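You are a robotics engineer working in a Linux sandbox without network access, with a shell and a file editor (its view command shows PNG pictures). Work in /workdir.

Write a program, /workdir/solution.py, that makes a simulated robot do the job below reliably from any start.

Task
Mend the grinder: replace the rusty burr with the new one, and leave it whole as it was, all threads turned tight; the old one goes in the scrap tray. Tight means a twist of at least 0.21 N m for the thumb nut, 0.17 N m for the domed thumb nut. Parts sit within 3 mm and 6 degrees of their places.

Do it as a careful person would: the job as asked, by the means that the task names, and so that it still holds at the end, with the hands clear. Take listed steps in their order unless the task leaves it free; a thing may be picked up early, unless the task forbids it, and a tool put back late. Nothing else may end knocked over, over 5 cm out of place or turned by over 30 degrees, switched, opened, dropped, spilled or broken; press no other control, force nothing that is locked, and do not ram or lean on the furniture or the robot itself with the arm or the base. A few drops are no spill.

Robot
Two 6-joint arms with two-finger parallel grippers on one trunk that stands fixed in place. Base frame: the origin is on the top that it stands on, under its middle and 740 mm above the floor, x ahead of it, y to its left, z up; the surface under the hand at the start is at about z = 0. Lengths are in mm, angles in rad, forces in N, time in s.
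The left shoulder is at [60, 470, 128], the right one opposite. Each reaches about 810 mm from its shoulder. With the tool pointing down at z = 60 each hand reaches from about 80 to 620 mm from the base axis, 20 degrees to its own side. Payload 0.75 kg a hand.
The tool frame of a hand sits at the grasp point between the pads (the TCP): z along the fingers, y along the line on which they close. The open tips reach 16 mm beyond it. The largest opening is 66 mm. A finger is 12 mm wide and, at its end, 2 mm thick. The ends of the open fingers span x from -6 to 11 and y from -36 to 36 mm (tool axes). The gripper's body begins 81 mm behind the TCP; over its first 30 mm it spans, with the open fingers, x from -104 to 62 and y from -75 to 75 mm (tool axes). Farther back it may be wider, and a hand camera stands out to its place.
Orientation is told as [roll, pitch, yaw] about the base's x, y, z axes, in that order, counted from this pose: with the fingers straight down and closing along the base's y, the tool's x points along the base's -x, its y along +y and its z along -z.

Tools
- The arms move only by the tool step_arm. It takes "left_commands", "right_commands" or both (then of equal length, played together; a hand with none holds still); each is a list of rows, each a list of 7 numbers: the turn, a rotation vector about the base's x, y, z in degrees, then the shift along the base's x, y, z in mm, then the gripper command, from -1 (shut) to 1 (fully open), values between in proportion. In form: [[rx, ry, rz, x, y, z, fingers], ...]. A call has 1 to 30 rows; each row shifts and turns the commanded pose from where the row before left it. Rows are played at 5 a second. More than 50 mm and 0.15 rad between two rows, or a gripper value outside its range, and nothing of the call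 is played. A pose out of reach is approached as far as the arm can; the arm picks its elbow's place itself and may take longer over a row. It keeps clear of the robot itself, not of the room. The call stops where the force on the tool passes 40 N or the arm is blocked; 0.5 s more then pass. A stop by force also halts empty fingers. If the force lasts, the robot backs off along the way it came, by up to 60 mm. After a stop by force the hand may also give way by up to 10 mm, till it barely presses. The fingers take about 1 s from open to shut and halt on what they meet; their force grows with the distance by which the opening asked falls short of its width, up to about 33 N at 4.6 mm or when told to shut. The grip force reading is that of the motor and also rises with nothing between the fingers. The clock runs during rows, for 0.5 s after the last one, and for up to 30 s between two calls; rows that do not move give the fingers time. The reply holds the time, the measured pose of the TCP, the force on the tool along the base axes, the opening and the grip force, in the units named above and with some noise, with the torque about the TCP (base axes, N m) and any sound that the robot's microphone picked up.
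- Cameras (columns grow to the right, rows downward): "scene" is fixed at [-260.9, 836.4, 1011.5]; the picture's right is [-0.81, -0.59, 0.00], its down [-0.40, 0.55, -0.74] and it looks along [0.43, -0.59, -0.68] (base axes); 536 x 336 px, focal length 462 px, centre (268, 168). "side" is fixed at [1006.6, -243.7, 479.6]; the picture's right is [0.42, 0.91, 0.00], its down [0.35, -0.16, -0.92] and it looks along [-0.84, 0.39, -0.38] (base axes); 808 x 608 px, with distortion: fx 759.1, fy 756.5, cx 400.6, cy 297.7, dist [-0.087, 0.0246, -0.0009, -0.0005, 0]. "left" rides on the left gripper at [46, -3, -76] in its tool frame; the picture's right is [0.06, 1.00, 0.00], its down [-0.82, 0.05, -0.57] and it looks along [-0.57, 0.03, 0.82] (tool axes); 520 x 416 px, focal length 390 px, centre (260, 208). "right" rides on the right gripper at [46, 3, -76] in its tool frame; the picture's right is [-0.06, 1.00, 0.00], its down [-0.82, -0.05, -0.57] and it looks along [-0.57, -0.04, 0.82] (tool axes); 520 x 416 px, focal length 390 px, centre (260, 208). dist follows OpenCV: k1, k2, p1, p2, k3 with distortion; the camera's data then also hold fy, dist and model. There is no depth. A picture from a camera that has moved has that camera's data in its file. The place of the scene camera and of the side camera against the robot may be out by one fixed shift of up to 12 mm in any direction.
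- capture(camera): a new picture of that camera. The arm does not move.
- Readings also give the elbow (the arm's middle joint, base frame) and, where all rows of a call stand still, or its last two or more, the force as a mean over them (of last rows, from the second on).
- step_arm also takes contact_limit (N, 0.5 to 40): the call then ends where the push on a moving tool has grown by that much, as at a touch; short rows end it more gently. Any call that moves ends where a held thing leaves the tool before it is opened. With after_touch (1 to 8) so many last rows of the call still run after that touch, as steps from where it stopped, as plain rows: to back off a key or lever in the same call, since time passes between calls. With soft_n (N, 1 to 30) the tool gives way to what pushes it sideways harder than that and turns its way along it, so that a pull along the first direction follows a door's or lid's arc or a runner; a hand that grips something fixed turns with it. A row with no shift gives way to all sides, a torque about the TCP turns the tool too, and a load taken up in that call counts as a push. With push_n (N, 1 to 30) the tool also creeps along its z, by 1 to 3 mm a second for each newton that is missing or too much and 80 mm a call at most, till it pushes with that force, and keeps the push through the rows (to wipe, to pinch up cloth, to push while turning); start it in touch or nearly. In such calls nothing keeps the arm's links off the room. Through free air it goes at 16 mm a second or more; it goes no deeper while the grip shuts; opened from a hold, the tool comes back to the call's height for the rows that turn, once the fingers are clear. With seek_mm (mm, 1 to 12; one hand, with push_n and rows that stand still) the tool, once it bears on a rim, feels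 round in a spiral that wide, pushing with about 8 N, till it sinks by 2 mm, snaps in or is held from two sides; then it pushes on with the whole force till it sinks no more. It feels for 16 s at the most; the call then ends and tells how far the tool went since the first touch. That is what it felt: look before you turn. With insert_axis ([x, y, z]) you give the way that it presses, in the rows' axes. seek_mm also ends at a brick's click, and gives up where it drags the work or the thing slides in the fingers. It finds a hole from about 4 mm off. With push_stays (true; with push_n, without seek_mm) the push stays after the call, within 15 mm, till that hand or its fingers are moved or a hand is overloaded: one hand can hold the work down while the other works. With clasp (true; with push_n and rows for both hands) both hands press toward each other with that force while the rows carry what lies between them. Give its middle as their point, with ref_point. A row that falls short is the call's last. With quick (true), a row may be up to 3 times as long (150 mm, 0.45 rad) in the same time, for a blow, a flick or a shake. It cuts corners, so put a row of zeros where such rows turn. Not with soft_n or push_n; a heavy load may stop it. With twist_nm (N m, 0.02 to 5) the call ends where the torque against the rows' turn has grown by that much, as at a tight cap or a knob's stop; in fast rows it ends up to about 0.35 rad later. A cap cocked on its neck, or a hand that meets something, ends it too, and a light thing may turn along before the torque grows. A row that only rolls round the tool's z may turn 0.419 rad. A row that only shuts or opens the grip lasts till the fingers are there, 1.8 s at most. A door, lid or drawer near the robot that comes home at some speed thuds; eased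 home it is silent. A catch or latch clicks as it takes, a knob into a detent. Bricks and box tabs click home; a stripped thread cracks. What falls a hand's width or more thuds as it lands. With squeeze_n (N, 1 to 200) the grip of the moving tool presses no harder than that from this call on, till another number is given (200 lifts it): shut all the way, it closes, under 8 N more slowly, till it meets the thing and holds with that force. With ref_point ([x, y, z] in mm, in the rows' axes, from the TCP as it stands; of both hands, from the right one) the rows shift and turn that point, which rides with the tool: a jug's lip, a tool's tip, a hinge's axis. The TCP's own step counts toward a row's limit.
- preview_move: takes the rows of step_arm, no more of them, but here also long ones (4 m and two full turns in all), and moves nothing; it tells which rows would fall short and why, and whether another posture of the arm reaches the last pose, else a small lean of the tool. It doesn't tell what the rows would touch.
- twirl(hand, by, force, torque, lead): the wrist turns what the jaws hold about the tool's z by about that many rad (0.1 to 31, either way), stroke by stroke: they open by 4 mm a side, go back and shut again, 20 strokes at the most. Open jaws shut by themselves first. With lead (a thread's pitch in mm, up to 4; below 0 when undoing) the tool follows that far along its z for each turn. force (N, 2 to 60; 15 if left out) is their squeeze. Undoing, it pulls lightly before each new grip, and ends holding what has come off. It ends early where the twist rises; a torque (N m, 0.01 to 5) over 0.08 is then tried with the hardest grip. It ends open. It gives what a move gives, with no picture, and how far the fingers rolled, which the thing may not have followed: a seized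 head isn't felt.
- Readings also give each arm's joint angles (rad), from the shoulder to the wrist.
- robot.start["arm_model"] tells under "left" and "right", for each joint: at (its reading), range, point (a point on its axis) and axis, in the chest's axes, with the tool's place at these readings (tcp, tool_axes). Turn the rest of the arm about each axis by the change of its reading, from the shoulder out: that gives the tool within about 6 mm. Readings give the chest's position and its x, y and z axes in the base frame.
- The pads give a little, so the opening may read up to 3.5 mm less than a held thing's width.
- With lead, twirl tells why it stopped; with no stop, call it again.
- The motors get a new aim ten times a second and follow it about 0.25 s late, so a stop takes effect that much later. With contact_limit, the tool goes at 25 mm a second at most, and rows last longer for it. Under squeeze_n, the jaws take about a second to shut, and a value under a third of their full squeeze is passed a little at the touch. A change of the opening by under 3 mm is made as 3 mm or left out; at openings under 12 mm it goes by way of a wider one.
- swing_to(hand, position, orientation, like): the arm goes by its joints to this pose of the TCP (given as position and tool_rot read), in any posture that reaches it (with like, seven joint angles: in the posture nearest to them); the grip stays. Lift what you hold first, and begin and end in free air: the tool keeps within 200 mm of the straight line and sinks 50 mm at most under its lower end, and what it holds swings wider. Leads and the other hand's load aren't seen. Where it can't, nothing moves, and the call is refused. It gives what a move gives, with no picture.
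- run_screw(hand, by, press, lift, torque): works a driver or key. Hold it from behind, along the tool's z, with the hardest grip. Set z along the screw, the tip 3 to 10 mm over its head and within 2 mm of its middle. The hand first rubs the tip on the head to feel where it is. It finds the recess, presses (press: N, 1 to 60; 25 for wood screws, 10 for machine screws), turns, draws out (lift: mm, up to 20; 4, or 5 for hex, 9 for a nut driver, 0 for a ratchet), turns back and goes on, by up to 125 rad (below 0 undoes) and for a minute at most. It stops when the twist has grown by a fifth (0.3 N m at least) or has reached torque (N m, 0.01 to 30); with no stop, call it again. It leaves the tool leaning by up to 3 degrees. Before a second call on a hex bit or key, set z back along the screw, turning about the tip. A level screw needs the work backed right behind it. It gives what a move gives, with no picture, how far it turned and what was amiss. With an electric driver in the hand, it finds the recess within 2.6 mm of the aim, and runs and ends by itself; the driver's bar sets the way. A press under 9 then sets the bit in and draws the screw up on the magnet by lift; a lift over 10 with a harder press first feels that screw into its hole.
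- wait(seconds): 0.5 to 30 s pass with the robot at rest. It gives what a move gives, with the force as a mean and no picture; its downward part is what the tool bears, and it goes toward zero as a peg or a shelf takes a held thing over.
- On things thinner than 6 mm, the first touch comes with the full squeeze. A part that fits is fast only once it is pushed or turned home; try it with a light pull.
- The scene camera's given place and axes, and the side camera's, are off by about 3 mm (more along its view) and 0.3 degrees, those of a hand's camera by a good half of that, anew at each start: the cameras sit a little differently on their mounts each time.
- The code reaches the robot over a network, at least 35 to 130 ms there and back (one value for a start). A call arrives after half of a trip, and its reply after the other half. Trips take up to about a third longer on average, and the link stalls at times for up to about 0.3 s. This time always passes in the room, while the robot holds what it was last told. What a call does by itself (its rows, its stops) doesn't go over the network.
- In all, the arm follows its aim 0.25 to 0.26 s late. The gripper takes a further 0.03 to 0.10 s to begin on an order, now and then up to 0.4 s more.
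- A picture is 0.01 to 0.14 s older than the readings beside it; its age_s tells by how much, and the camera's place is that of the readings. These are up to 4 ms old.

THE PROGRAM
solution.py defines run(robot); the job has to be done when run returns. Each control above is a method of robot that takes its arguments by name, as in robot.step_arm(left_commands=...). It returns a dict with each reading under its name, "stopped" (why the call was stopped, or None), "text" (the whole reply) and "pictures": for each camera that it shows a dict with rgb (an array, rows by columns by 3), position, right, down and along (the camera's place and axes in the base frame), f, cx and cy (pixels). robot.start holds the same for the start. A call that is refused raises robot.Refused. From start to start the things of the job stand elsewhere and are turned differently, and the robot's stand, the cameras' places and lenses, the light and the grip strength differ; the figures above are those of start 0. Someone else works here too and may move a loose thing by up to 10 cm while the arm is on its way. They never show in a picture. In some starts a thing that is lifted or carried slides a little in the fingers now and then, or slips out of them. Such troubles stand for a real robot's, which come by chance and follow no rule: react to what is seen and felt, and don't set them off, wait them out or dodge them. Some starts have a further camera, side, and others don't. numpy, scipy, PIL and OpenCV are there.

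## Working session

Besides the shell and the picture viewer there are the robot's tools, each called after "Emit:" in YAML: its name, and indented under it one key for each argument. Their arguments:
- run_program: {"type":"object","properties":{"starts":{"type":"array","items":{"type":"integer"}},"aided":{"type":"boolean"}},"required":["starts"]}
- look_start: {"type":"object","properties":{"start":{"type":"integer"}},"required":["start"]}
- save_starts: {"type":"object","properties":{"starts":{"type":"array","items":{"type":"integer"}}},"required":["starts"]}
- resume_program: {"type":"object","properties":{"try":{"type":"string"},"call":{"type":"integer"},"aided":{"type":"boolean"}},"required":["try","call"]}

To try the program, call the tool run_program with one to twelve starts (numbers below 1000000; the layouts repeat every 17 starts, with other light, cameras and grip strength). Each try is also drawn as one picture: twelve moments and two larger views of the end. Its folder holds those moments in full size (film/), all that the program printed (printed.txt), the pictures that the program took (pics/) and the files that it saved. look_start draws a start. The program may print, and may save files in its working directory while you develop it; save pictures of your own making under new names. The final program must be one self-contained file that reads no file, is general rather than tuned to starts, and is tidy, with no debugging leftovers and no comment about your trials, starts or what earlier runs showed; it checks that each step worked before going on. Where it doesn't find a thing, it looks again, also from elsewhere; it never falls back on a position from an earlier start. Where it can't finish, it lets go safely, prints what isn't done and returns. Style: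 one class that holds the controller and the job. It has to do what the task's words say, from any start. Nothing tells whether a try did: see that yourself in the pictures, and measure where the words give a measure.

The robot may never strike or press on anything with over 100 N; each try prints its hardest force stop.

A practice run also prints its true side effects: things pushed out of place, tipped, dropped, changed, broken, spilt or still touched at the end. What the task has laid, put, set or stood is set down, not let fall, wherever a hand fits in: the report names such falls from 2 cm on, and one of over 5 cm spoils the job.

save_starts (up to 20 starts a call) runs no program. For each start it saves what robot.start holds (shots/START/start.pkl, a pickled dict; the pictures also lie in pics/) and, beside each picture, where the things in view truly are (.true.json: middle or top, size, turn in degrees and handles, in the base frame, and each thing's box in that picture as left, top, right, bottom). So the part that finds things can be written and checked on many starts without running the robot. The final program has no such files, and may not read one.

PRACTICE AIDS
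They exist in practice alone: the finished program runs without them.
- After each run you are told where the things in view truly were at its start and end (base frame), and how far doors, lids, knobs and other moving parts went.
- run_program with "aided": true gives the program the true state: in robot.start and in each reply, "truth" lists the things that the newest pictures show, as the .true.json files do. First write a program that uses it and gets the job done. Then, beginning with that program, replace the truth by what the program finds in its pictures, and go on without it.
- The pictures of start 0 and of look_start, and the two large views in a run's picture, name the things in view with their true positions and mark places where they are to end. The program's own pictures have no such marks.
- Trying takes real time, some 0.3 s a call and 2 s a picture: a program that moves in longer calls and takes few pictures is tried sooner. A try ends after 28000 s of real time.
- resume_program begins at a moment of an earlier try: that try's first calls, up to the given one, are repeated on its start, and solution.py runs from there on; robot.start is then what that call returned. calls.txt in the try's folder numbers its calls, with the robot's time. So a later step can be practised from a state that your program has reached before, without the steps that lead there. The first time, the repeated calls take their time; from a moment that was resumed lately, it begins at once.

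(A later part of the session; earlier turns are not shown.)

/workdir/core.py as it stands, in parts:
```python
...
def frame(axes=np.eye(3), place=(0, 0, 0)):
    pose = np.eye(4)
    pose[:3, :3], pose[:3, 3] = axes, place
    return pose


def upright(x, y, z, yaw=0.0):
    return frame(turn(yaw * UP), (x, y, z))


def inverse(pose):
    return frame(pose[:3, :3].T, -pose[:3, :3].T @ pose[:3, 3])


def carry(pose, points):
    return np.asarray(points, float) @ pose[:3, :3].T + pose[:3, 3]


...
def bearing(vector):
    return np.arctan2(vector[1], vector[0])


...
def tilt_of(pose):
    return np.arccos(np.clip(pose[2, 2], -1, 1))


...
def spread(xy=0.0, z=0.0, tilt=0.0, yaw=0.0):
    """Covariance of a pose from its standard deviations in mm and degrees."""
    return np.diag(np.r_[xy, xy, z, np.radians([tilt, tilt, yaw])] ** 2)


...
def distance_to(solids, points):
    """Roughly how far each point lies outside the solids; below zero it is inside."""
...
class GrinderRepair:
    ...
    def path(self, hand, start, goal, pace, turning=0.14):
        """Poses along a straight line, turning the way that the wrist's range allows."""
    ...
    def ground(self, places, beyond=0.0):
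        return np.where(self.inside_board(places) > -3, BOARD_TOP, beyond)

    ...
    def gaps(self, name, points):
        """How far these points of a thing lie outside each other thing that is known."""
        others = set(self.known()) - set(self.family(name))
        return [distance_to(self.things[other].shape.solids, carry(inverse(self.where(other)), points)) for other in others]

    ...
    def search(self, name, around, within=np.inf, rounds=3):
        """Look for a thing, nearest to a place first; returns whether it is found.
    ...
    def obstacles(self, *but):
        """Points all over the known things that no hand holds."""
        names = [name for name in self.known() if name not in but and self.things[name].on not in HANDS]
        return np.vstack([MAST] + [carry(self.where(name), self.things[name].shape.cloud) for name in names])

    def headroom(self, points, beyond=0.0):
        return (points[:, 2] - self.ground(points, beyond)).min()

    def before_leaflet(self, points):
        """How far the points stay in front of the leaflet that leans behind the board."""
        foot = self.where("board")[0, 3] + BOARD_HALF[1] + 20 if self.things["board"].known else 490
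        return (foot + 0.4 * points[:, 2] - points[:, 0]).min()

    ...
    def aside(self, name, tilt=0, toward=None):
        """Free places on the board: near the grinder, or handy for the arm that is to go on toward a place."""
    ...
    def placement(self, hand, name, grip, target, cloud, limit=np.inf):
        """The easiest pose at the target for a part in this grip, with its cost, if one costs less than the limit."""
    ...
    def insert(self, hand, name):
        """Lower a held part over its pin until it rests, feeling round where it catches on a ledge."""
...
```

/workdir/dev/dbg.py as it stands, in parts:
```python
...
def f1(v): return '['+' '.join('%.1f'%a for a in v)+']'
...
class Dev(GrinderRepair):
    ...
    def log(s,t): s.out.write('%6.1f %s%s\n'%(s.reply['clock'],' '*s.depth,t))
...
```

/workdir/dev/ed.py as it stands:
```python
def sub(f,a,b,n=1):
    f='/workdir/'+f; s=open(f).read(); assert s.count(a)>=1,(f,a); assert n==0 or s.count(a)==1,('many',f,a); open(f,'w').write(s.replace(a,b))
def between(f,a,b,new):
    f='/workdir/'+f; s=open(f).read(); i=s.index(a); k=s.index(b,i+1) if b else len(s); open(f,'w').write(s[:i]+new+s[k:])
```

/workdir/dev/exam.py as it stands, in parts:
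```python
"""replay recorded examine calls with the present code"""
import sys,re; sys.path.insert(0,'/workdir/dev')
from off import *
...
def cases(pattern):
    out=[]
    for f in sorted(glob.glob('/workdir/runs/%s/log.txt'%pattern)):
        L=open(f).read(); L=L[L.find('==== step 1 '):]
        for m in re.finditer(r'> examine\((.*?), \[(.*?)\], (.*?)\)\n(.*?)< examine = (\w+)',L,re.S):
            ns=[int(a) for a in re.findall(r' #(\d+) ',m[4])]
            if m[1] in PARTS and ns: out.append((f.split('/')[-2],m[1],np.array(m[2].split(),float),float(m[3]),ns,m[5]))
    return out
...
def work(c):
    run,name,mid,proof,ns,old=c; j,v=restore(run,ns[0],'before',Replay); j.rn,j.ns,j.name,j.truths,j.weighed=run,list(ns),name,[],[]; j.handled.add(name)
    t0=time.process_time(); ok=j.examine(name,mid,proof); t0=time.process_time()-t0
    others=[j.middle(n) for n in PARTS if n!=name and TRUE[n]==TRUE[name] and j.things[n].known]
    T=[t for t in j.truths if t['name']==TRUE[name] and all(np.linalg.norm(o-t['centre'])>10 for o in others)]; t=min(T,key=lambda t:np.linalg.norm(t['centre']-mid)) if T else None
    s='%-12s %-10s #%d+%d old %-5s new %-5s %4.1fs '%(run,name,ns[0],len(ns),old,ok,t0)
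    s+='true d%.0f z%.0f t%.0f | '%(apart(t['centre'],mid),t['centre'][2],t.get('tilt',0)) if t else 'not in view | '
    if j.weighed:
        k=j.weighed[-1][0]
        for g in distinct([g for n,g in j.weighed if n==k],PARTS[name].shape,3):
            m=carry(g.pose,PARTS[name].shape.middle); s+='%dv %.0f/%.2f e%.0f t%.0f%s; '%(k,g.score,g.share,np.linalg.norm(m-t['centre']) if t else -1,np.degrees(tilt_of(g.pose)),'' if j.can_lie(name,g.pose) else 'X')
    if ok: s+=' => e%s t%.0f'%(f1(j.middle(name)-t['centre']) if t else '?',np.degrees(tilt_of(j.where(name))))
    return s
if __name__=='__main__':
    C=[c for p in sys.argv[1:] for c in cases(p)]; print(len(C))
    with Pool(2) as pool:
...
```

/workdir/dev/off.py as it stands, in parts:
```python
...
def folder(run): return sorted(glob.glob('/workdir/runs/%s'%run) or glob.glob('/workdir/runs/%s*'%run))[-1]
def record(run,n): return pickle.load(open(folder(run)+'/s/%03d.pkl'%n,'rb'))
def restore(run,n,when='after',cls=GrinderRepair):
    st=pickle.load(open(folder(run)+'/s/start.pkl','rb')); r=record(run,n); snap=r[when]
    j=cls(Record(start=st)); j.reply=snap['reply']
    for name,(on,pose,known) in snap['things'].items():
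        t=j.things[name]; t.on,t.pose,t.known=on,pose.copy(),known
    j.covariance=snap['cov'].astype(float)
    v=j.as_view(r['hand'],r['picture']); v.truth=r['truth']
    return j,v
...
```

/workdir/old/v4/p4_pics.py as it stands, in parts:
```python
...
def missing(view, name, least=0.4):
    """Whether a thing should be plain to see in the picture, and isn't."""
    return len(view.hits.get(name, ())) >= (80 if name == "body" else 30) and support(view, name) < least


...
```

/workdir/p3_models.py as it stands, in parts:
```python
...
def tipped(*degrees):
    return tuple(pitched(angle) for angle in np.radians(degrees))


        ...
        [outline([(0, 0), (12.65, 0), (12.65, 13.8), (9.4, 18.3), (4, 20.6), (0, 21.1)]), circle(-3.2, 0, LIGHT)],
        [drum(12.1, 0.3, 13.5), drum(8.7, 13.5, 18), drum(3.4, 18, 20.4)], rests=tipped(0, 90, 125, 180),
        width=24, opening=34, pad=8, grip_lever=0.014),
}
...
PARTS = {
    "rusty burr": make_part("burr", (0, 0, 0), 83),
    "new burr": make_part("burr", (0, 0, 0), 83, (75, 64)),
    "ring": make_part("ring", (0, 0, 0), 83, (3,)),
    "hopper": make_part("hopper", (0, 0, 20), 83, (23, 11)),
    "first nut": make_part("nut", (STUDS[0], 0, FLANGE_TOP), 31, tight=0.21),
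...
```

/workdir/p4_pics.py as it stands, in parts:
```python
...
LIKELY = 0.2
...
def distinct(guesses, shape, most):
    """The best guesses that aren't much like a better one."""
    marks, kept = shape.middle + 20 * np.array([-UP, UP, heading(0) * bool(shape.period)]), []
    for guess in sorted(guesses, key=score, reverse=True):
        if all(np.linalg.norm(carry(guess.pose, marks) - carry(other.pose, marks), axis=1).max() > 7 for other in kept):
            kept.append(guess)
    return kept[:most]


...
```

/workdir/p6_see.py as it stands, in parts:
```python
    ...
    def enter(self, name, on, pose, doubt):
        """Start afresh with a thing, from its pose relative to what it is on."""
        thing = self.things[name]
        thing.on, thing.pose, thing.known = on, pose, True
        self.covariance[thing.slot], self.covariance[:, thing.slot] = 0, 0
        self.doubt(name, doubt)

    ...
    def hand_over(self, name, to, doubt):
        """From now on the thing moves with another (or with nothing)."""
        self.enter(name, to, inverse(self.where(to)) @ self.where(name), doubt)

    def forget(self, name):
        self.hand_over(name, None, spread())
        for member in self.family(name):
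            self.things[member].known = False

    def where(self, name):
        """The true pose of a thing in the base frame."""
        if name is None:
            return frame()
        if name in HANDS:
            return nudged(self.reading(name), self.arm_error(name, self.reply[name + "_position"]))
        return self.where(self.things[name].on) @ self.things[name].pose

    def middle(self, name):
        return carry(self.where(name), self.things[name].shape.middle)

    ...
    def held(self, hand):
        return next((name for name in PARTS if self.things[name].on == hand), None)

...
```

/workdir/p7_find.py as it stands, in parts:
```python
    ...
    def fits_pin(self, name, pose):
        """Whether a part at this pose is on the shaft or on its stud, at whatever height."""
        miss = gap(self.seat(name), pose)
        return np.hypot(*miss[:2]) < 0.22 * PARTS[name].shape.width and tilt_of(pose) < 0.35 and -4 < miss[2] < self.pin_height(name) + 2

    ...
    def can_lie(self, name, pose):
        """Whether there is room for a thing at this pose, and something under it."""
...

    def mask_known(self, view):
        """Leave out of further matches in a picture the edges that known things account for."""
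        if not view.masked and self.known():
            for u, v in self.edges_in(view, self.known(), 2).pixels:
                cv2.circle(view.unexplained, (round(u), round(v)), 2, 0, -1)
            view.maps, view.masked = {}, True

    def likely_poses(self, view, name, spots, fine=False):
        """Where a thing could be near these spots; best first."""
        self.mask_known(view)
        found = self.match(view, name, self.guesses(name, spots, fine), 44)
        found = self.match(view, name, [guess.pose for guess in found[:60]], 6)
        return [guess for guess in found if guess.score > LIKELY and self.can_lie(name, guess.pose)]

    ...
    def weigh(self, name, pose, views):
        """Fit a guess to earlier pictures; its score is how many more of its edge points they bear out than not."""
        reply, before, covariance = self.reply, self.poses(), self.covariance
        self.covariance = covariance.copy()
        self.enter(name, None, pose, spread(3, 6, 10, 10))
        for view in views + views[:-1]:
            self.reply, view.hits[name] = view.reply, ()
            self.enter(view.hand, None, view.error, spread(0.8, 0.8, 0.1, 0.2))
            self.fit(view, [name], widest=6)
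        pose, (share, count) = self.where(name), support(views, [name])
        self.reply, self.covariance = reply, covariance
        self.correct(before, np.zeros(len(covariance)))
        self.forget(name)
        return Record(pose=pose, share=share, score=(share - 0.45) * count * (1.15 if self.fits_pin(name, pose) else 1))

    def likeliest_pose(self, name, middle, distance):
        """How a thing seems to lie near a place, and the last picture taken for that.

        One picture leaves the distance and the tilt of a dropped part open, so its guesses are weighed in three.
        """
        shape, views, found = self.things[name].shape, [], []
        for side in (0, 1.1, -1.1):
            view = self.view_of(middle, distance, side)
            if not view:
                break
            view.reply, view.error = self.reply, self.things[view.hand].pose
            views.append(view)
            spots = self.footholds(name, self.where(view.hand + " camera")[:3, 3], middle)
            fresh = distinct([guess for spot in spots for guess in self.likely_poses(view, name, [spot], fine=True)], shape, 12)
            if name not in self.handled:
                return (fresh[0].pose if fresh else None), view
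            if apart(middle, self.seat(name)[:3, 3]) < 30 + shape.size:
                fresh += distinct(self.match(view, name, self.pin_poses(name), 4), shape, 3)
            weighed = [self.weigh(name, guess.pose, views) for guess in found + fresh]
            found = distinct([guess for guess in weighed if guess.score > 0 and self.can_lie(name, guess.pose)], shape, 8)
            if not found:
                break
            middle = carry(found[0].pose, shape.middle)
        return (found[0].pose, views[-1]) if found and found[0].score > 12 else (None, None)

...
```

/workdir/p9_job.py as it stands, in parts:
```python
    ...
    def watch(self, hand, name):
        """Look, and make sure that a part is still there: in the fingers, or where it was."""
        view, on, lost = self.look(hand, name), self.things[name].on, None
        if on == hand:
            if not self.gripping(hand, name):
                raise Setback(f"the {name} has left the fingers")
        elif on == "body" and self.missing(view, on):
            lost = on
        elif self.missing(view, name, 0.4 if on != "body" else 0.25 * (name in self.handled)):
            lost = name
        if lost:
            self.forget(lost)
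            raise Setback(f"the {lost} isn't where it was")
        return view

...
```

View /workdir/v/a.png

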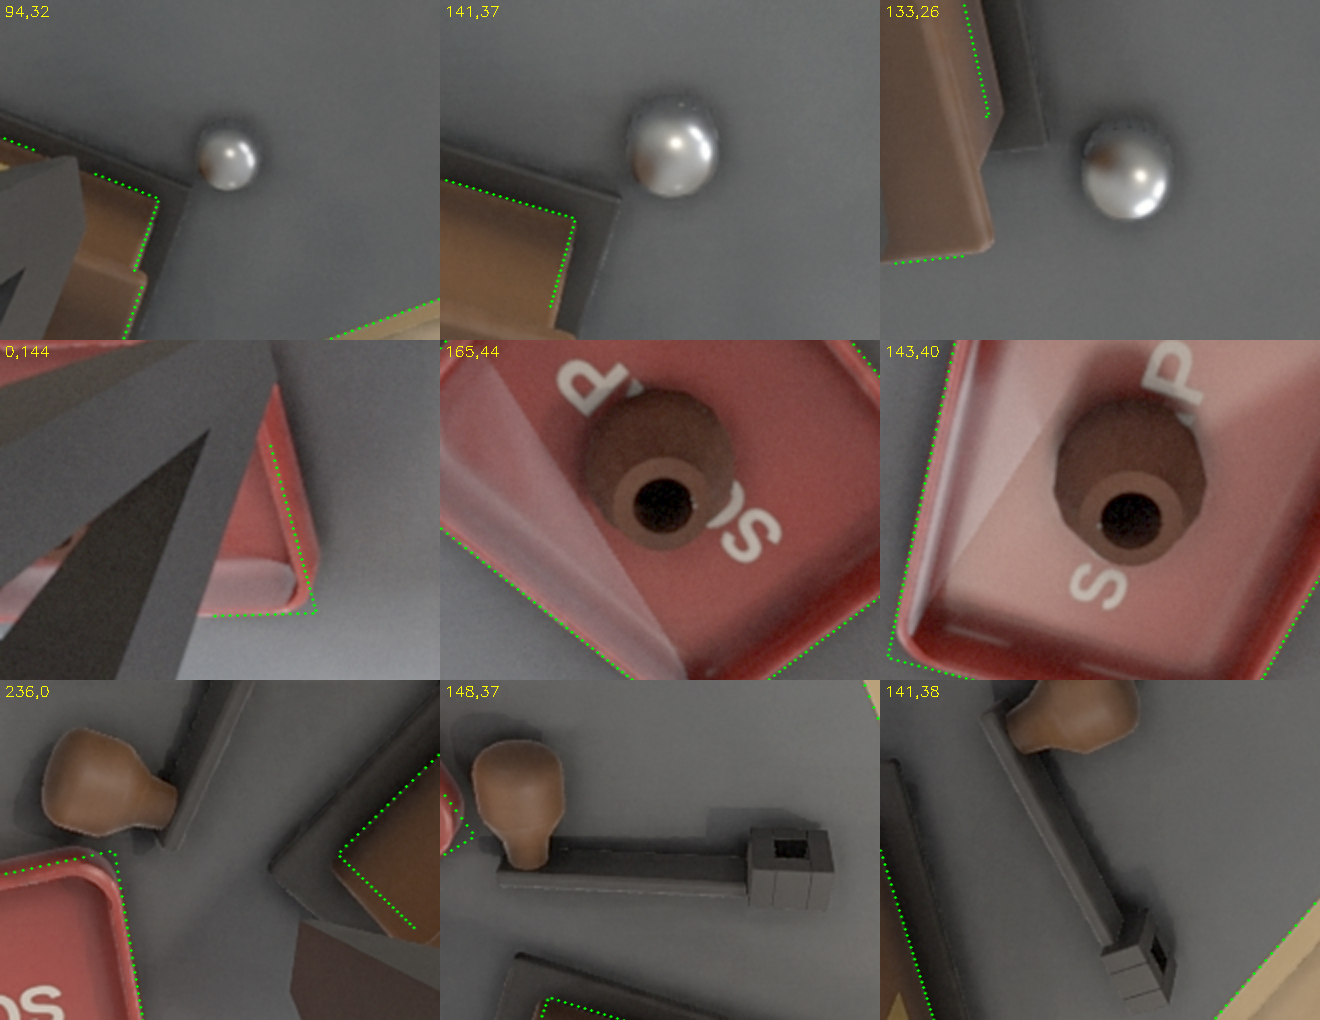

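```bash
cd /workdir && python3 - <<'E'
import sys; sys.path.insert(0,'/workdir/dev')
from ed import *
sub('dev/exam.py','''            ns=[int(a) for a in re.findall(r' #(\\d+) ',m[4])]
''','''            first=int(re.findall(r' #(\\d+) ',L[:m.start()])[-1])+1; run=f.split('/')[-2]; t0=float(L[L.rfind('\\n',0,m.start())+1:].split()[0])
            if record(run,first)['before']['reply']['clock']<=t0+.06: first+=1
            ns=list(range(first,first+m[4].count('> view_of')))
''')
sub('dev/exam.py',"C=[c for p in sys.argv[1:] for c in cases(p)]","C=[c for p in sys.argv[1:] for c in cases(p) if re.search(os.environ.get('N',''),c[0]+' '+c[1])]")
E
for r in runs/01[478]_start*/log.txt; do echo -n "$r "; awk '/put on the domed nut/{f=1} f&&/catch_thread/{exit} f' $r | grep -o "domed_nut:[0-9]*/[0-9.]*" | cut -d: -f2 | head -6 | tr '\n' ' '; echo; done | grep '[0-9]/0'
N="dome|t4 rusty|t9 crank|t13" python3 dev/exam.py '018*' 2>&1 | cut -c1-200
```

```text
runs/017_start11/log.txt 62/0.88 66/0.88 84/0.91 92/0.92 
runs/017_start13/log.txt 62/0.88 68/0.89 84/0.93 90/0.92 
runs/017_start14/log.txt 58/0.82 67/0.87 83/0.93 90/0.93 
runs/017_start6/log.txt 61/0.67 65/0.71 81/0.82 88/0.90 
runs/017_start9/log.txt 60/0.64 68/0.87 85/0.90 91/0.86 
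runs/018_start10/log.txt 57/0.61 74/0.71 84/0.86 92/0.90 
runs/018_start2/log.txt 64/0.64 70/0.72 85/0.76 95/0.90 
runs/018_start4/log.txt 61/0.75 66/0.74 82/0.82 90/0.84 
runs/018_start5/log.txt 61/0.57 73/0.72 85/0.83 92/0.92 
23
018_start11  domed nut  #35+5 old True  new True   9.2s true d3 z24 t125 | 3v 113/0.91 e5 t124; 3v 54/0.81 e4 t30; 3v 53/0.79 e7 t50;  => e[5.6 -2.4 3.4] t123
018_start13  first nut  #100+5 old False new True  12.4s true d0 z99 t180 | 3v 170/0.92 e1 t179; 3v 81/0.84 e5 t2; 3v 33/0.60 e5 t23;  => e[0.4 0.7 -0.2] t179
018_start13  first nut  #105+3 old False new False  4.7s true d44 z99 t180 | 3v 33/0.64 e94 t95; 3v 25/0.55 e88 t94; 3v 8/0.50 e86 t102; 
018_start13  first nut  #108+3 old False new False  7.4s true d40 z99 t180 | 3v 11/0.72 e168 t97; 3v 10/0.64 e158 t82; 3v 6/0.67 e153 t97; 
018_start13  first nut  #112+3 old False new False  6.1s true d73 z99 t180 | 3v -8/0.42 e133 t119; 3v -22/0.38 e117 t121; 3v -53/0.21 e132 t112X; 
018_start13  first nut  #117+5 old True  new False  2.8s true d114 z99 t180 | 1v -0/0.00 e101 t25; 1v -0/0.00 e100 t32; 1v -0/0.00 e110 t145X; 
018_start4   rusty burr #132+3 old False new False  1.3s not in view | 1v -12/0.28 e-1 t158X; 1v -15/0.26 e-1 t146; 1v -15/0.26 e-1 t58; 
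018_start4   rusty burr #135+5 old True  new True   8.0s true d8 z29 t0 | 3v 148/0.90 e7 t0; 3v 52/0.61 e12 t162; 3v 34/0.55 e14 t171;  => e[-3.6 -5.2 -0.0] t0
018_start6   domed nut  #38+5 old False new True   7.8s true d6 z23 t0 | 3v 31/0.68 e8 t17; 3v 23/0.56 e12 t162; 3v 22/0.61 e7 t30;  => e[-1.6 3.2 -7.6] t16
018_start6   domed nut  #43+1 old False new False  2.6s true d64 z23 t0 | 1v -0/0.45 e91 t76; 1v -10/0.27 e87 t10; 1v -11/0.23 e88 t93; 
018_start6   domed nut  #45+3 old False new False 11.1s true d101 z23 t0 | 3v 0/0.45 e146 t122; 3v -0/0.43 e149 t110; 3v -1/0.38 e150 t20; 
018_start6   domed nut  #48+4 old False new False  8.3s true d200 z23 t0 | 3v -9/0.36 e185 t80; 3v -17/0.24 e188 t42; 3v -18/0.28 e185 t165; 
018_start6   domed nut  #56+1 old False new False  1.9s true d264 z23 t0 | 
018_start6   domed nut  #66+4 old False new False  7.1s true d277 z23 t0 | 3v 17/0.55 e276 t111; 3v 10/0.50 e293 t92; 3v 9/0.52 e301 t71; 
018_start6   domed nut  #71+3 old False new False  1.1s true d223 z23 t0 | 1v -3/0.37 e214 t15; 1v -14/0.01 e202 t110; 
018_start6   domed nut  #74+3 old False new False  1.3s true d395 z23 t0 | 1v -2/0.39 e382 t50; 1v -4/0.30 e380 t28; 1v -5/0.40 e405 t104; 
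018_start6   domed nut  #77+3 old False new False  1.4s true d375 z23 t0 | 1v -5/0.30 e377 t59; 1v -5/0.33 e378 t50; 1v -6/0.24 e378 t13; 
018_start6   domed nut  #81+3 old False new False  2.5s true d371 z23 t0 | 2v -8/0.37 e389 t92; 2v -9/0.37 e381 t103; 2v -11/0.30 e386 t13; 
018_start6   domed nut  #84+3 old False new False  5.7s true d250 z23 t0 | 3v 16/0.54 e249 t73; 3v 4/0.47 e250 t94; 3v 3/0.47 e247 t16; 
018_start6   domed nut  #97+3 old False new False  5.9s true d599 z23 t0 | 3v 11/0.50 e593 t86; 3v -9/0.39 e590 t15; 3v -20/0.37 e591 t176; 
018_start6   domed nut  #104+5 old True  new True   8.1s true d7 z23 t0 | 3v 23/0.56 e12 t162; 3v 23/0.61 e8 t22; 3v 19/0.60 e8 t20;  => e[3.8 5.5 -11.8] t164
018_start9   crank      #42+3 old False new False  9.6s true d69 z24 t80 | 3v 21/0.50 e74 t102; 3v -5/0.44 e74 t93; 3v -12/0.41 e68 t91; 
018_start9   crank      #45+5 old True  new True   9.8s true d5 z24 t80 | 3v 132/0.73 e8 t82; 3v 50/0.57 e18 t100; 3v 39/0.54 e12 t105;  => e[-5.6 -6.4 2.3] t82
```

```bash
cd /workdir && cat > /tmp/e3.py <<'E'
import sys; sys.path.insert(0,'/workdir/dev')
from ed import *
f='p7_find.py'
sub(f,'''    def mask_known(self, view):''','''    def plausibility(self, name, pose):
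        """Less than one where a thing sinks into the ground, or wouldn't stay unless it leans on something."""
        shape = self.things[name].shape
        if name not in self.handled or self.fits_pin(name, pose):
            return 1.2
        askew = min(abs(tilt_of(pose) - tilt_of(rest)) for rest in shape.rests)
        sunk = min(self.headroom(carry(pose, shape.cloud)), 0)
        return (0.7 + 0.3 * np.exp(-(askew / 0.15) ** 2)) * np.exp(-(sunk / 10) ** 2)

    def mask_known(self, view):''')
sub(f,'''        return [guess for guess in found if guess.score > LIKELY and self.can_lie(name, guess.pose)]''','''        found = [guess for guess in found if guess.score > LIKELY and self.can_lie(name, guess.pose)]
        return sorted(found, key=lambda guess: -guess.score * self.plausibility(name, guess.pose))''')
sub(f,"score=(share - 0.45) * count * (1.15 if self.fits_pin(name, pose) else 1))","score=(share - 0.45) * count * self.plausibility(name, pose))")
sub(f,"spread(3, 6, 10, 10))","spread(3, 3, 6, 8))")
sub(f,'''            fresh = distinct([guess for spot in spots for guess in self.likely_poses(view, name, [spot], fine=True)], shape, 12)
''','''            fresh = [guess for spot in spots for guess in distinct(self.likely_poses(view, name, [spot], fine=True), shape, 8)]
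''')
sub(f,'''            found = distinct([guess for guess in weighed if guess.score > 0 and self.can_lie(name, guess.pose)], shape, 8)
''','''            weighed = [guess for guess in weighed if guess.score > 0 and self.can_lie(name, guess.pose)]
            found = distinct(sorted(weighed, key=score, reverse=True), shape, 8)
''')
sub('p4_pics.py','''    """The best guesses that aren't much like a better one."""''','''    """The first of the guesses that aren't much like an earlier one."""''')
sub('p4_pics.py',"for guess in sorted(guesses, key=score, reverse=True):","for guess in guesses:")
sub('p3_models.py',"rests=tipped(0, 90, 125, 180),\n        width=24","rests=tipped(0, 90, 125), proof=0.5,\n        width=24")
sub('dev/exam.py',"distinct([g for n,g in j.weighed if n==k],","distinct(sorted([g for n,g in j.weighed if n==k],key=score,reverse=True),")
sub('p9_job.py',"self.missing(view, name, 0.4 if on != \"body\" else","self.missing(view, name, PARTS[name].shape.proof - 0.15 if on != \"body\" else")
E
python3 /tmp/e3.py && ./build.sh && (timeout 560 python3 dev/exam.py '018*' '017*' 2>&1 | cut -c1-190 | grep -v "False new False.*| \(1v\|2v\|3v -\|3v [0-9]/\|$\)" > /tmp/exam.out &) ; sleep 1; python3 - <<'E'
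import re,glob
for f in sorted(glob.glob('/workdir/runs/01[478]_start*/log.txt')):
    L=open(f).read()
    if 'DROP' in L: continue
    S=re.findall(r'([\d.]+) +!! SETBACK (.*)',L)
    if S: print(f.split('/')[-2],[(a,b[:38]) for a,b in S])
E
```

```text
014_start0 [('164.6', 'stopped in row 6 (right hand): the hel'), ('179.6', 'right hand out of reach, approached as'), ('180.8', 'right hand out of reach, approached as'), ('188.3', 'right hand out of reach, approached as')]
014_start1 [('207.3', 'the fingers have missed the domed nut'), ('656.4', "the crank isn't where it was")]
014_start10 [('556.4', 'the hand has met something')]
014_start11 [('278.7', 'stopped in row 6 (right hand): the hel')]
014_start13 [('301.3', "the crank isn't where it was"), ('343.3', 'no grip brings the crank to its place'), ('350.7', 'no grip brings the crank to its place')]
014_start15 [('248.0', 'stopped in row 4 (right hand): the hel')]
014_start2 [('238.8', 'left hand out of reach, approached as '), ('240.0', 'left hand out of reach, approached as '), ('240.8', 'left hand out of reach, approached as '), ('241.6', 'left hand out of reach, approached as '), ('243.4', 'left hand out of reach, approached as '), ('244.2', 'left hand out of reach, approached as '), ('251.2', 'stopped in row 29 (left hand): the arm')]
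014_start3 [('147.7', 'the fingers have missed the second nut'), ('466.2', 'stopped in row 5 (left hand): the held'), ('489.9', 'the hand has met something')]
014_start5 [('237.7', 'left hand out of reach, approached as '), ('239.1', 'left hand out of reach, approached as '), ('410.7', 'the domed nut has shifted in the finge')]
014_start9 [('416.2', 'the domed nut has shifted in the finge'), ('617.9', 'stopped in row 17 (left hand): the hel')]
017_start0 [('1145.7', "the new burr won't go down"), ('1501.2', "the hopper won't go down"), ('1705.0', "the hopper won't go down"), ('2228.5', 'no grip brings the crank to its place')]
017_start1 [('1424.8', "the new burr isn't where it was"), ('1817.1', "the hopper won't go down")]
017_start11 [('1630.6', "the crank isn't where it was")]
017_start14 [('1438.3', "the hopper won't go down"), ('1748.7', "the second nut isn't where it was")]
017_start15 [('208.3', "the domed nut isn't where it was"), ('323.1', "the crank isn't where it was")]
017_start2 [('509.1', 'stopped in row 5 (left hand): the held'), ('554.3', 'the second nut sticks'), ('598.4', 'the second nut sticks'), ('647.0', 'the second nut sticks')]
017_start3 [('464.5', "the hand doesn't come to rest where it"), ('714.5', "the hand doesn't come to rest where it"), ('1422.8', 'the new burr has shifted in the finger'), ('1678.0', 'the ring has shifted in the fingers')]
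017_start4 [('619.4', "the hand doesn't come to rest where it"), ('1047.4', "the rusty burr isn't where it was"), ('1603.2', "the rusty burr isn't where it was"), ('1815.8', "the rusty burr isn't where it was")]
017_start5 [('488.1', 'the fingers have missed the second nut'), ('583.3', 'the second nut sticks'), ('629.4', 'the second nut sticks'), ('676.9', 'the second nut sticks')]
018_start0 [('944.3', 'stopped in row 11 (right hand): the he'), ('1092.1', 'the hopper sits badly in the fingers'), ('1225.2', 'stopped in row 7 (left hand): the held'), ('1396.4', 'the first nut has shifted in the finge'), ('1592.3', 'the first nut has shifted in the finge'), ('1798.0', "the first nut doesn't catch its thread")]
018_start1 [('662.8', "the second nut isn't where it was"), ('1572.4', 'no grip brings the second nut to its p'), ('1580.8', 'no grip brings the second nut to its p'), ('1582.4', 'no grip brings the second nut to its p'), ('1584.0', 'no grip brings the second nut to its p'), ('1585.6', 'no grip brings the second nut to its p')]
018_start15 [('975.3', 'the new burr has shifted in the finger'), ('1124.6', 'the new burr has shifted in the finger'), ('1216.3', 'the new burr has shifted in the finger'), ('1278.7', 'the grinder has been moved'), ('1425.0', 'the new burr has shifted in the finger'), ('1487.5', 'the grinder has been moved')]
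018_start2 [('868.6', 'stopped in row 8 (left hand): the held'), ('927.6', 'stopped in row 8 (left hand): the held')]
018_start3 [('349.5', 'the fingers have missed the second nut'), ('601.2', 'stopped in row 8 (left hand): the held'), ('635.2', 'stopped in row 7 (left hand): the held'), ('651.8', 'the second nut has been moved'), ('686.7', 'stopped in row 7 (left hand): the held'), ('720.4', 'stopped in row 6 (left hand): the arm ')]
018_start4 [('892.1', "the rusty burr isn't where it was")]
018_start5 [('858.0', 'the new burr has been moved'), ('944.8', "the ring isn't where it was")]
```

```bash
cd /workdir && cat > dev/plantest.py <<'E'
"""can a dropped part be brought to its seat? planning only"""
import sys,re; sys.path.insert(0,'/workdir/dev')
from off import *
from multiprocessing import Pool
RUNS=['018_start2','018_start4','018_start5','018_start10','017_start14','017_start13']
def state(run,text):
    L=open(folder(run)+'/log.txt').read(); i=L.index(': '+text); n=int(re.findall(r' #(\d+) ',L[:i])[-1])
    j,v=restore(run,n); j.keep_off=[carry(j.where('peg'),SHAPES['peg'].cloud)] if j.things['peg'].known else []; j.handled=set(PARTS)
    for h in HANDS:
        if j.held(h): j.hand_over(j.held(h),None,spread())
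    return j
def lay(j,name,spot,rest,yaw):
    sh=PARTS[name].shape
    return upright(*spot,yaw)@frame(place=-carry(rest,sh.middle)*(1,1,0)-(carry(rest,sh.cloud)[:,2].min()-.3)*UP)@rest
def case(seed):
    rng=np.random.default_rng(seed); name=rng.choice(['new burr','ring','first nut','second nut','crank','domed nut','first nut','domed nut']); run=rng.choice(RUNS)
    j=state(run,'put on the '+name); sh=PARTS[name].shape; home=j.middle(name); B=j.where('body'); j.forget(name)
    while True:
        kind=rng.choice(['lid','near','near','home'])
        if kind=='lid': spot=carry(B,(rng.uniform(-78,78),rng.uniform(-50,50),0))
        else:
            spot=(B[:3,3] if kind=='near' else home)+np.r_[rng.normal(0,95 if kind=='near' else 45,2),0]; spot[2]=j.ground(spot)
        rests=[r for r in sh.rests if not (name=='new burr' and abs(tilt_of(r)-.52)<.05)]
        pose=lay(j,name,spot,rests[rng.integers(len(rests))],rng.uniform(0,6.28)); pts=carry(pose,sh.cloud)
        if all(g.min()>.5 for g in j.gaps(name,pts)) and j.before_leaflet(pts)>0 and distance_to(sh.solids,carry(inverse(pose),j.obstacles(name))).min()>.5 and j.headroom(pts)>-1: break
    j.enter(name,None,pose,spread(1)); t0=time.process_time(); story=[]
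    gapmin=min(g.min() for g in j.gaps(name,pts[pts[:,2]>spot[2]+4]))
    ok=SIM(j,name,story,rng)
    return ok,'%4d %-11s %-10s %-4s t%3.0f at%s gap%3.0f leaf%3.0f %4.1fs %s %s'%(seed,run,name,kind,np.degrees(tilt_of(pose)),f1(spot),gapmin,j.before_leaflet(pts),time.process_time()-t0,'OK ' if ok else 'BAD',' '.join(story))
def SIM(j,name,story,rng):
    target=partial(j.its_seat,name)
    for _ in range(ATTEMPTS):
        if j.plan(name,target()): return True
        plan,halfway=j.detour(name,target())
        if not plan: return False
        h=halfway(); f=j.placement(plan.hand,name,plan,h,j.obstacles(name)); pose=f.pose; t=np.degrees(tilt_of(pose))
        story.append('%s%s l%.0f>t%.0f'%('ROUGH ' if plan.rough else '',plan.hand[0],180-np.degrees(tilt_of(j.where(name)@plan.grip)),t))
        if t>1 and not plan.rough:
            rest=frame() if t<50 else PARTS[name].shape.rests[2 if name=='new burr' else 1]
            pose=lay(j,name,np.r_[pose[:2,3],12],rest,bearing(pose[:3,2]))
        j.enter(name,None,pose,spread(1))
    return False
def OLD(j,name,story,rng):
    target=partial(j.its_seat,name)
    for _ in range(ATTEMPTS):
        if j.plan(name,target()): return True
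        for tilt in np.radians([0, 15, 30, 95, 110]):
            h=j.aside(name,tilt,target().places[0,:3,3]); plan=j.plan(name,h) if tilt < max(tilt_of(j.where(name)) - 0.7, 0.1) else None
            if plan: break
        else: return False
        pose=j.placement(plan[0],name,plan[1],h,j.obstacles(name)).pose; t=np.degrees(tilt)
        story.append('%s l%.0f>t%.0f'%(plan[0][0],180-np.degrees(tilt_of(j.where(name)@plan[1])),t))
        if t>1: pose=lay(j,name,np.r_[pose[:2,3],12],frame() if t<50 else PARTS[name].shape.rests[2 if name=='new burr' else 1],bearing(pose[:3,2]))
        j.enter(name,None,pose,spread(1))
    return False
if not hasattr(GrinderRepair,'detour'): SIM=OLD
if __name__=='__main__':
    with Pool(2) as pool: R=pool.map(case,[int(a) for a in sys.argv[2:]] or range(int(sys.argv[1])),1)
    print(sum(r[0] for r in R),len(R))
    for ok,s in R:
        if not ok or s.count('>')>2 or sys.argv[2:]: print(s)
E
sleep 330; cat /tmp/exam.out
```

```text
Traceback (most recent call last):
  File "/workdir/dev/exam.py", line 39, in <module>
    C=[c for p in sys.argv[1:] for c in cases(p) if re.search(os.environ.get('N',''),c[0]+' '+c[1])]; print(len(C))
                                        ~~~~~^^^
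  File "/workdir/dev/exam.py", line 13, in cases
    if m[1] in PARTS and ns: out.append((f.split('/')[-2],m[1],np.array(m[2].split(),float),float(m[3]),ns,m[5]))
                                                               ~~~~~~~~^^^^^^^^^^^^^^^^^^^^
ValueError: could not convert string to float: '12.0])'
```

```bash
cd /workdir && time timeout 560 python3 dev/plantest.py 100
```

```text
52 100
   0 018_start10 first nut  near t180 at[447.9 52.0 12.0] gap 56 leaf 38  1.2s BAD l l35>t95
   3 018_start2  first nut  near t 90 at[431.9 83.1 12.0] gap 10 leaf 59  0.3s BAD 
   4 017_start13 domed nut  near t 90 at[381.8 267.7 12.0] gap  4 leaf115  0.4s BAD 
   7 018_start10 domed nut  near t125 at[327.4 86.0 12.0] gap 27 leaf162  1.0s BAD 
   8 018_start4  domed nut  lid  t125 at[378.5 79.3 90.0] gap  2 leaf144  0.2s BAD 
  12 018_start4  crank      home t160 at[264.5 106.1 12.0] gap  2 leaf215  0.5s BAD 
  13 017_start13 domed nut  home t125 at[284.6 78.9 12.0] gap  7 leaf215  2.6s BAD 
  15 017_start14 domed nut  near t125 at[199.4 -46.7 12.0] gap 53 leaf291  1.3s BAD 
  16 018_start10 crank      home t 90 at[423.3 -316.3 12.0] gap 26 leaf 47  0.0s BAD 
  17 017_start13 domed nut  near t 90 at[465.7 85.8 12.0] gap 40 leaf 33  0.1s BAD 
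  18 018_start5  domed nut  lid  t125 at[296.3 129.8 90.0] gap  6 leaf246  0.6s BAD 
  19 018_start5  crank      near t 90 at[187.8 14.5 12.0] gap 40 leaf291  0.1s BAD 
  23 017_start14 new burr   near t180 at[428.1 96.6 12.0] gap  3 leaf 65  1.7s BAD 
  28 017_start13 domed nut  lid  t125 at[312.2 138.2 90.0] gap  6 leaf219  2.1s BAD 
  31 017_start13 crank      home t 90 at[202.4 172.0 12.0] gap 53 leaf272  0.1s BAD 
  32 018_start2  domed nut  home t 90 at[204.3 -1.5 12.0] gap 64 leaf282  4.7s BAD l l20>t15 l l35>t0 l l35>t0 l l35>t0 l l35>t0 l l35>t0
  33 018_start5  domed nut  near t 90 at[232.7 27.3 12.0] gap 26 leaf278  0.8s BAD 
  38 018_start5  ring       near t 90 at[349.5 213.3 12.0] gap 25 leaf150  1.7s BAD 
  39 018_start10 domed nut  near t125 at[362.6 139.5 12.0] gap 79 leaf129  1.8s BAD 
  40 017_start14 crank      home t 90 at[225.1 184.6 12.0] gap 25 leaf252  0.0s BAD 
  41 017_start13 domed nut  home t125 at[241.1 98.4 12.0] gap 40 leaf258  1.1s BAD 
  42 017_start14 new burr   near t110 at[413.0 128.4 12.0] gap  7 leaf 78  1.0s BAD 
  47 017_start14 new burr   home t180 at[357.6 311.3 12.0] gap 20 leaf135 13.0s BAD l l30>t95
  50 017_start14 first nut  near t180 at[404.3 -95.7 12.0] gap 30 leaf 84  7.6s OK  r l30>t95 r l35>t0 r l0>t0
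  52 018_start10 domed nut  lid  t125 at[273.1 -26.1 90.0] gap  6 leaf248  0.6s BAD 
  53 018_start2  first nut  near t180 at[425.6 13.9 12.0] gap 50 leaf 60  2.6s BAD r l40>t95
  54 018_start4  first nut  home t180 at[476.5 125.3 12.0] gap 56 leaf  8  0.3s BAD 
  55 017_start14 domed nut  near t125 at[306.4 180.0 12.0] gap 40 leaf184  0.8s BAD 
  58 018_start4  crank      home t  0 at[264.3 78.6 12.0] gap 14 leaf216  0.1s BAD 
  61 018_start5  second nut home t180 at[204.4 -49.8 12.0] gap 55 leaf300  7.2s BAD r l30>t95
  63 018_start10 second nut home t180 at[139.5 -151.0 0.0] gap 81 leaf341  7.4s BAD r l30>t95
  67 018_start5  first nut  lid  t180 at[295.9 136.0 90.0] gap  8 leaf240  9.6s BAD l l30>t95
  70 018_start5  domed nut  near t125 at[420.9 49.7 12.0] gap 18 leaf 89  0.4s BAD 
  71 018_start4  domed nut  near t 90 at[386.8 -62.6 12.0] gap 11 leaf101  0.3s BAD 
  74 017_start13 ring       near t 90 at[435.8 148.3 12.0] gap  2 leaf 58  0.3s BAD 
  75 018_start4  domed nut  near t125 at[450.2 165.2 12.0] gap 46 leaf 37  0.1s BAD 
  76 017_start14 crank      near t160 at[429.3 90.4 12.0] gap  4 leaf 66  0.1s BAD 
  78 018_start5  domed nut  lid  t125 at[303.1 37.1 90.0] gap  4 leaf239  0.7s BAD 
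  80 017_start14 domed nut  lid  t  0 at[284.6 16.2 90.0] gap  2 leaf237  1.4s BAD 
  82 017_start13 domed nut  near t125 at[470.1 79.7 12.0] gap 48 leaf 25  0.1s BAD 
  84 017_start14 domed nut  lid  t125 at[337.3 -12.4 90.0] gap  6 leaf187  1.4s BAD 
  87 018_start10 crank      home t 90 at[457.0 -328.2 12.0] gap 65 leaf  6  0.0s BAD 
  88 018_start4  crank      home t 90 at[183.5 93.4 12.0] gap 71 leaf279  0.1s BAD 
  89 018_start10 first nut  near t180 at[426.1 -9.7 12.0] gap 31 leaf 59  0.7s BAD 
  91 018_start4  domed nut  near t125 at[231.2 -2.5 12.0] gap 60 leaf260  0.7s BAD 
  93 017_start13 domed nut  near t 90 at[476.8 232.0 12.0] gap 30 leaf 18  0.2s BAD 
  94 018_start4  new burr   home t180 at[213.5 320.8 12.0] gap 47 leaf274 12.1s BAD l l30>t95
  95 018_start10 second nut lid  t180 at[308.7 5.2 90.0] gap  4 leaf208  4.3s BAD 
  97 017_start14 ring       lid  t 90 at[374.0 3.8 90.0] gap  7 leaf140  0.8s BAD 
real	1m43.619s
user	3m22.451s
sys	0m0.400s
```

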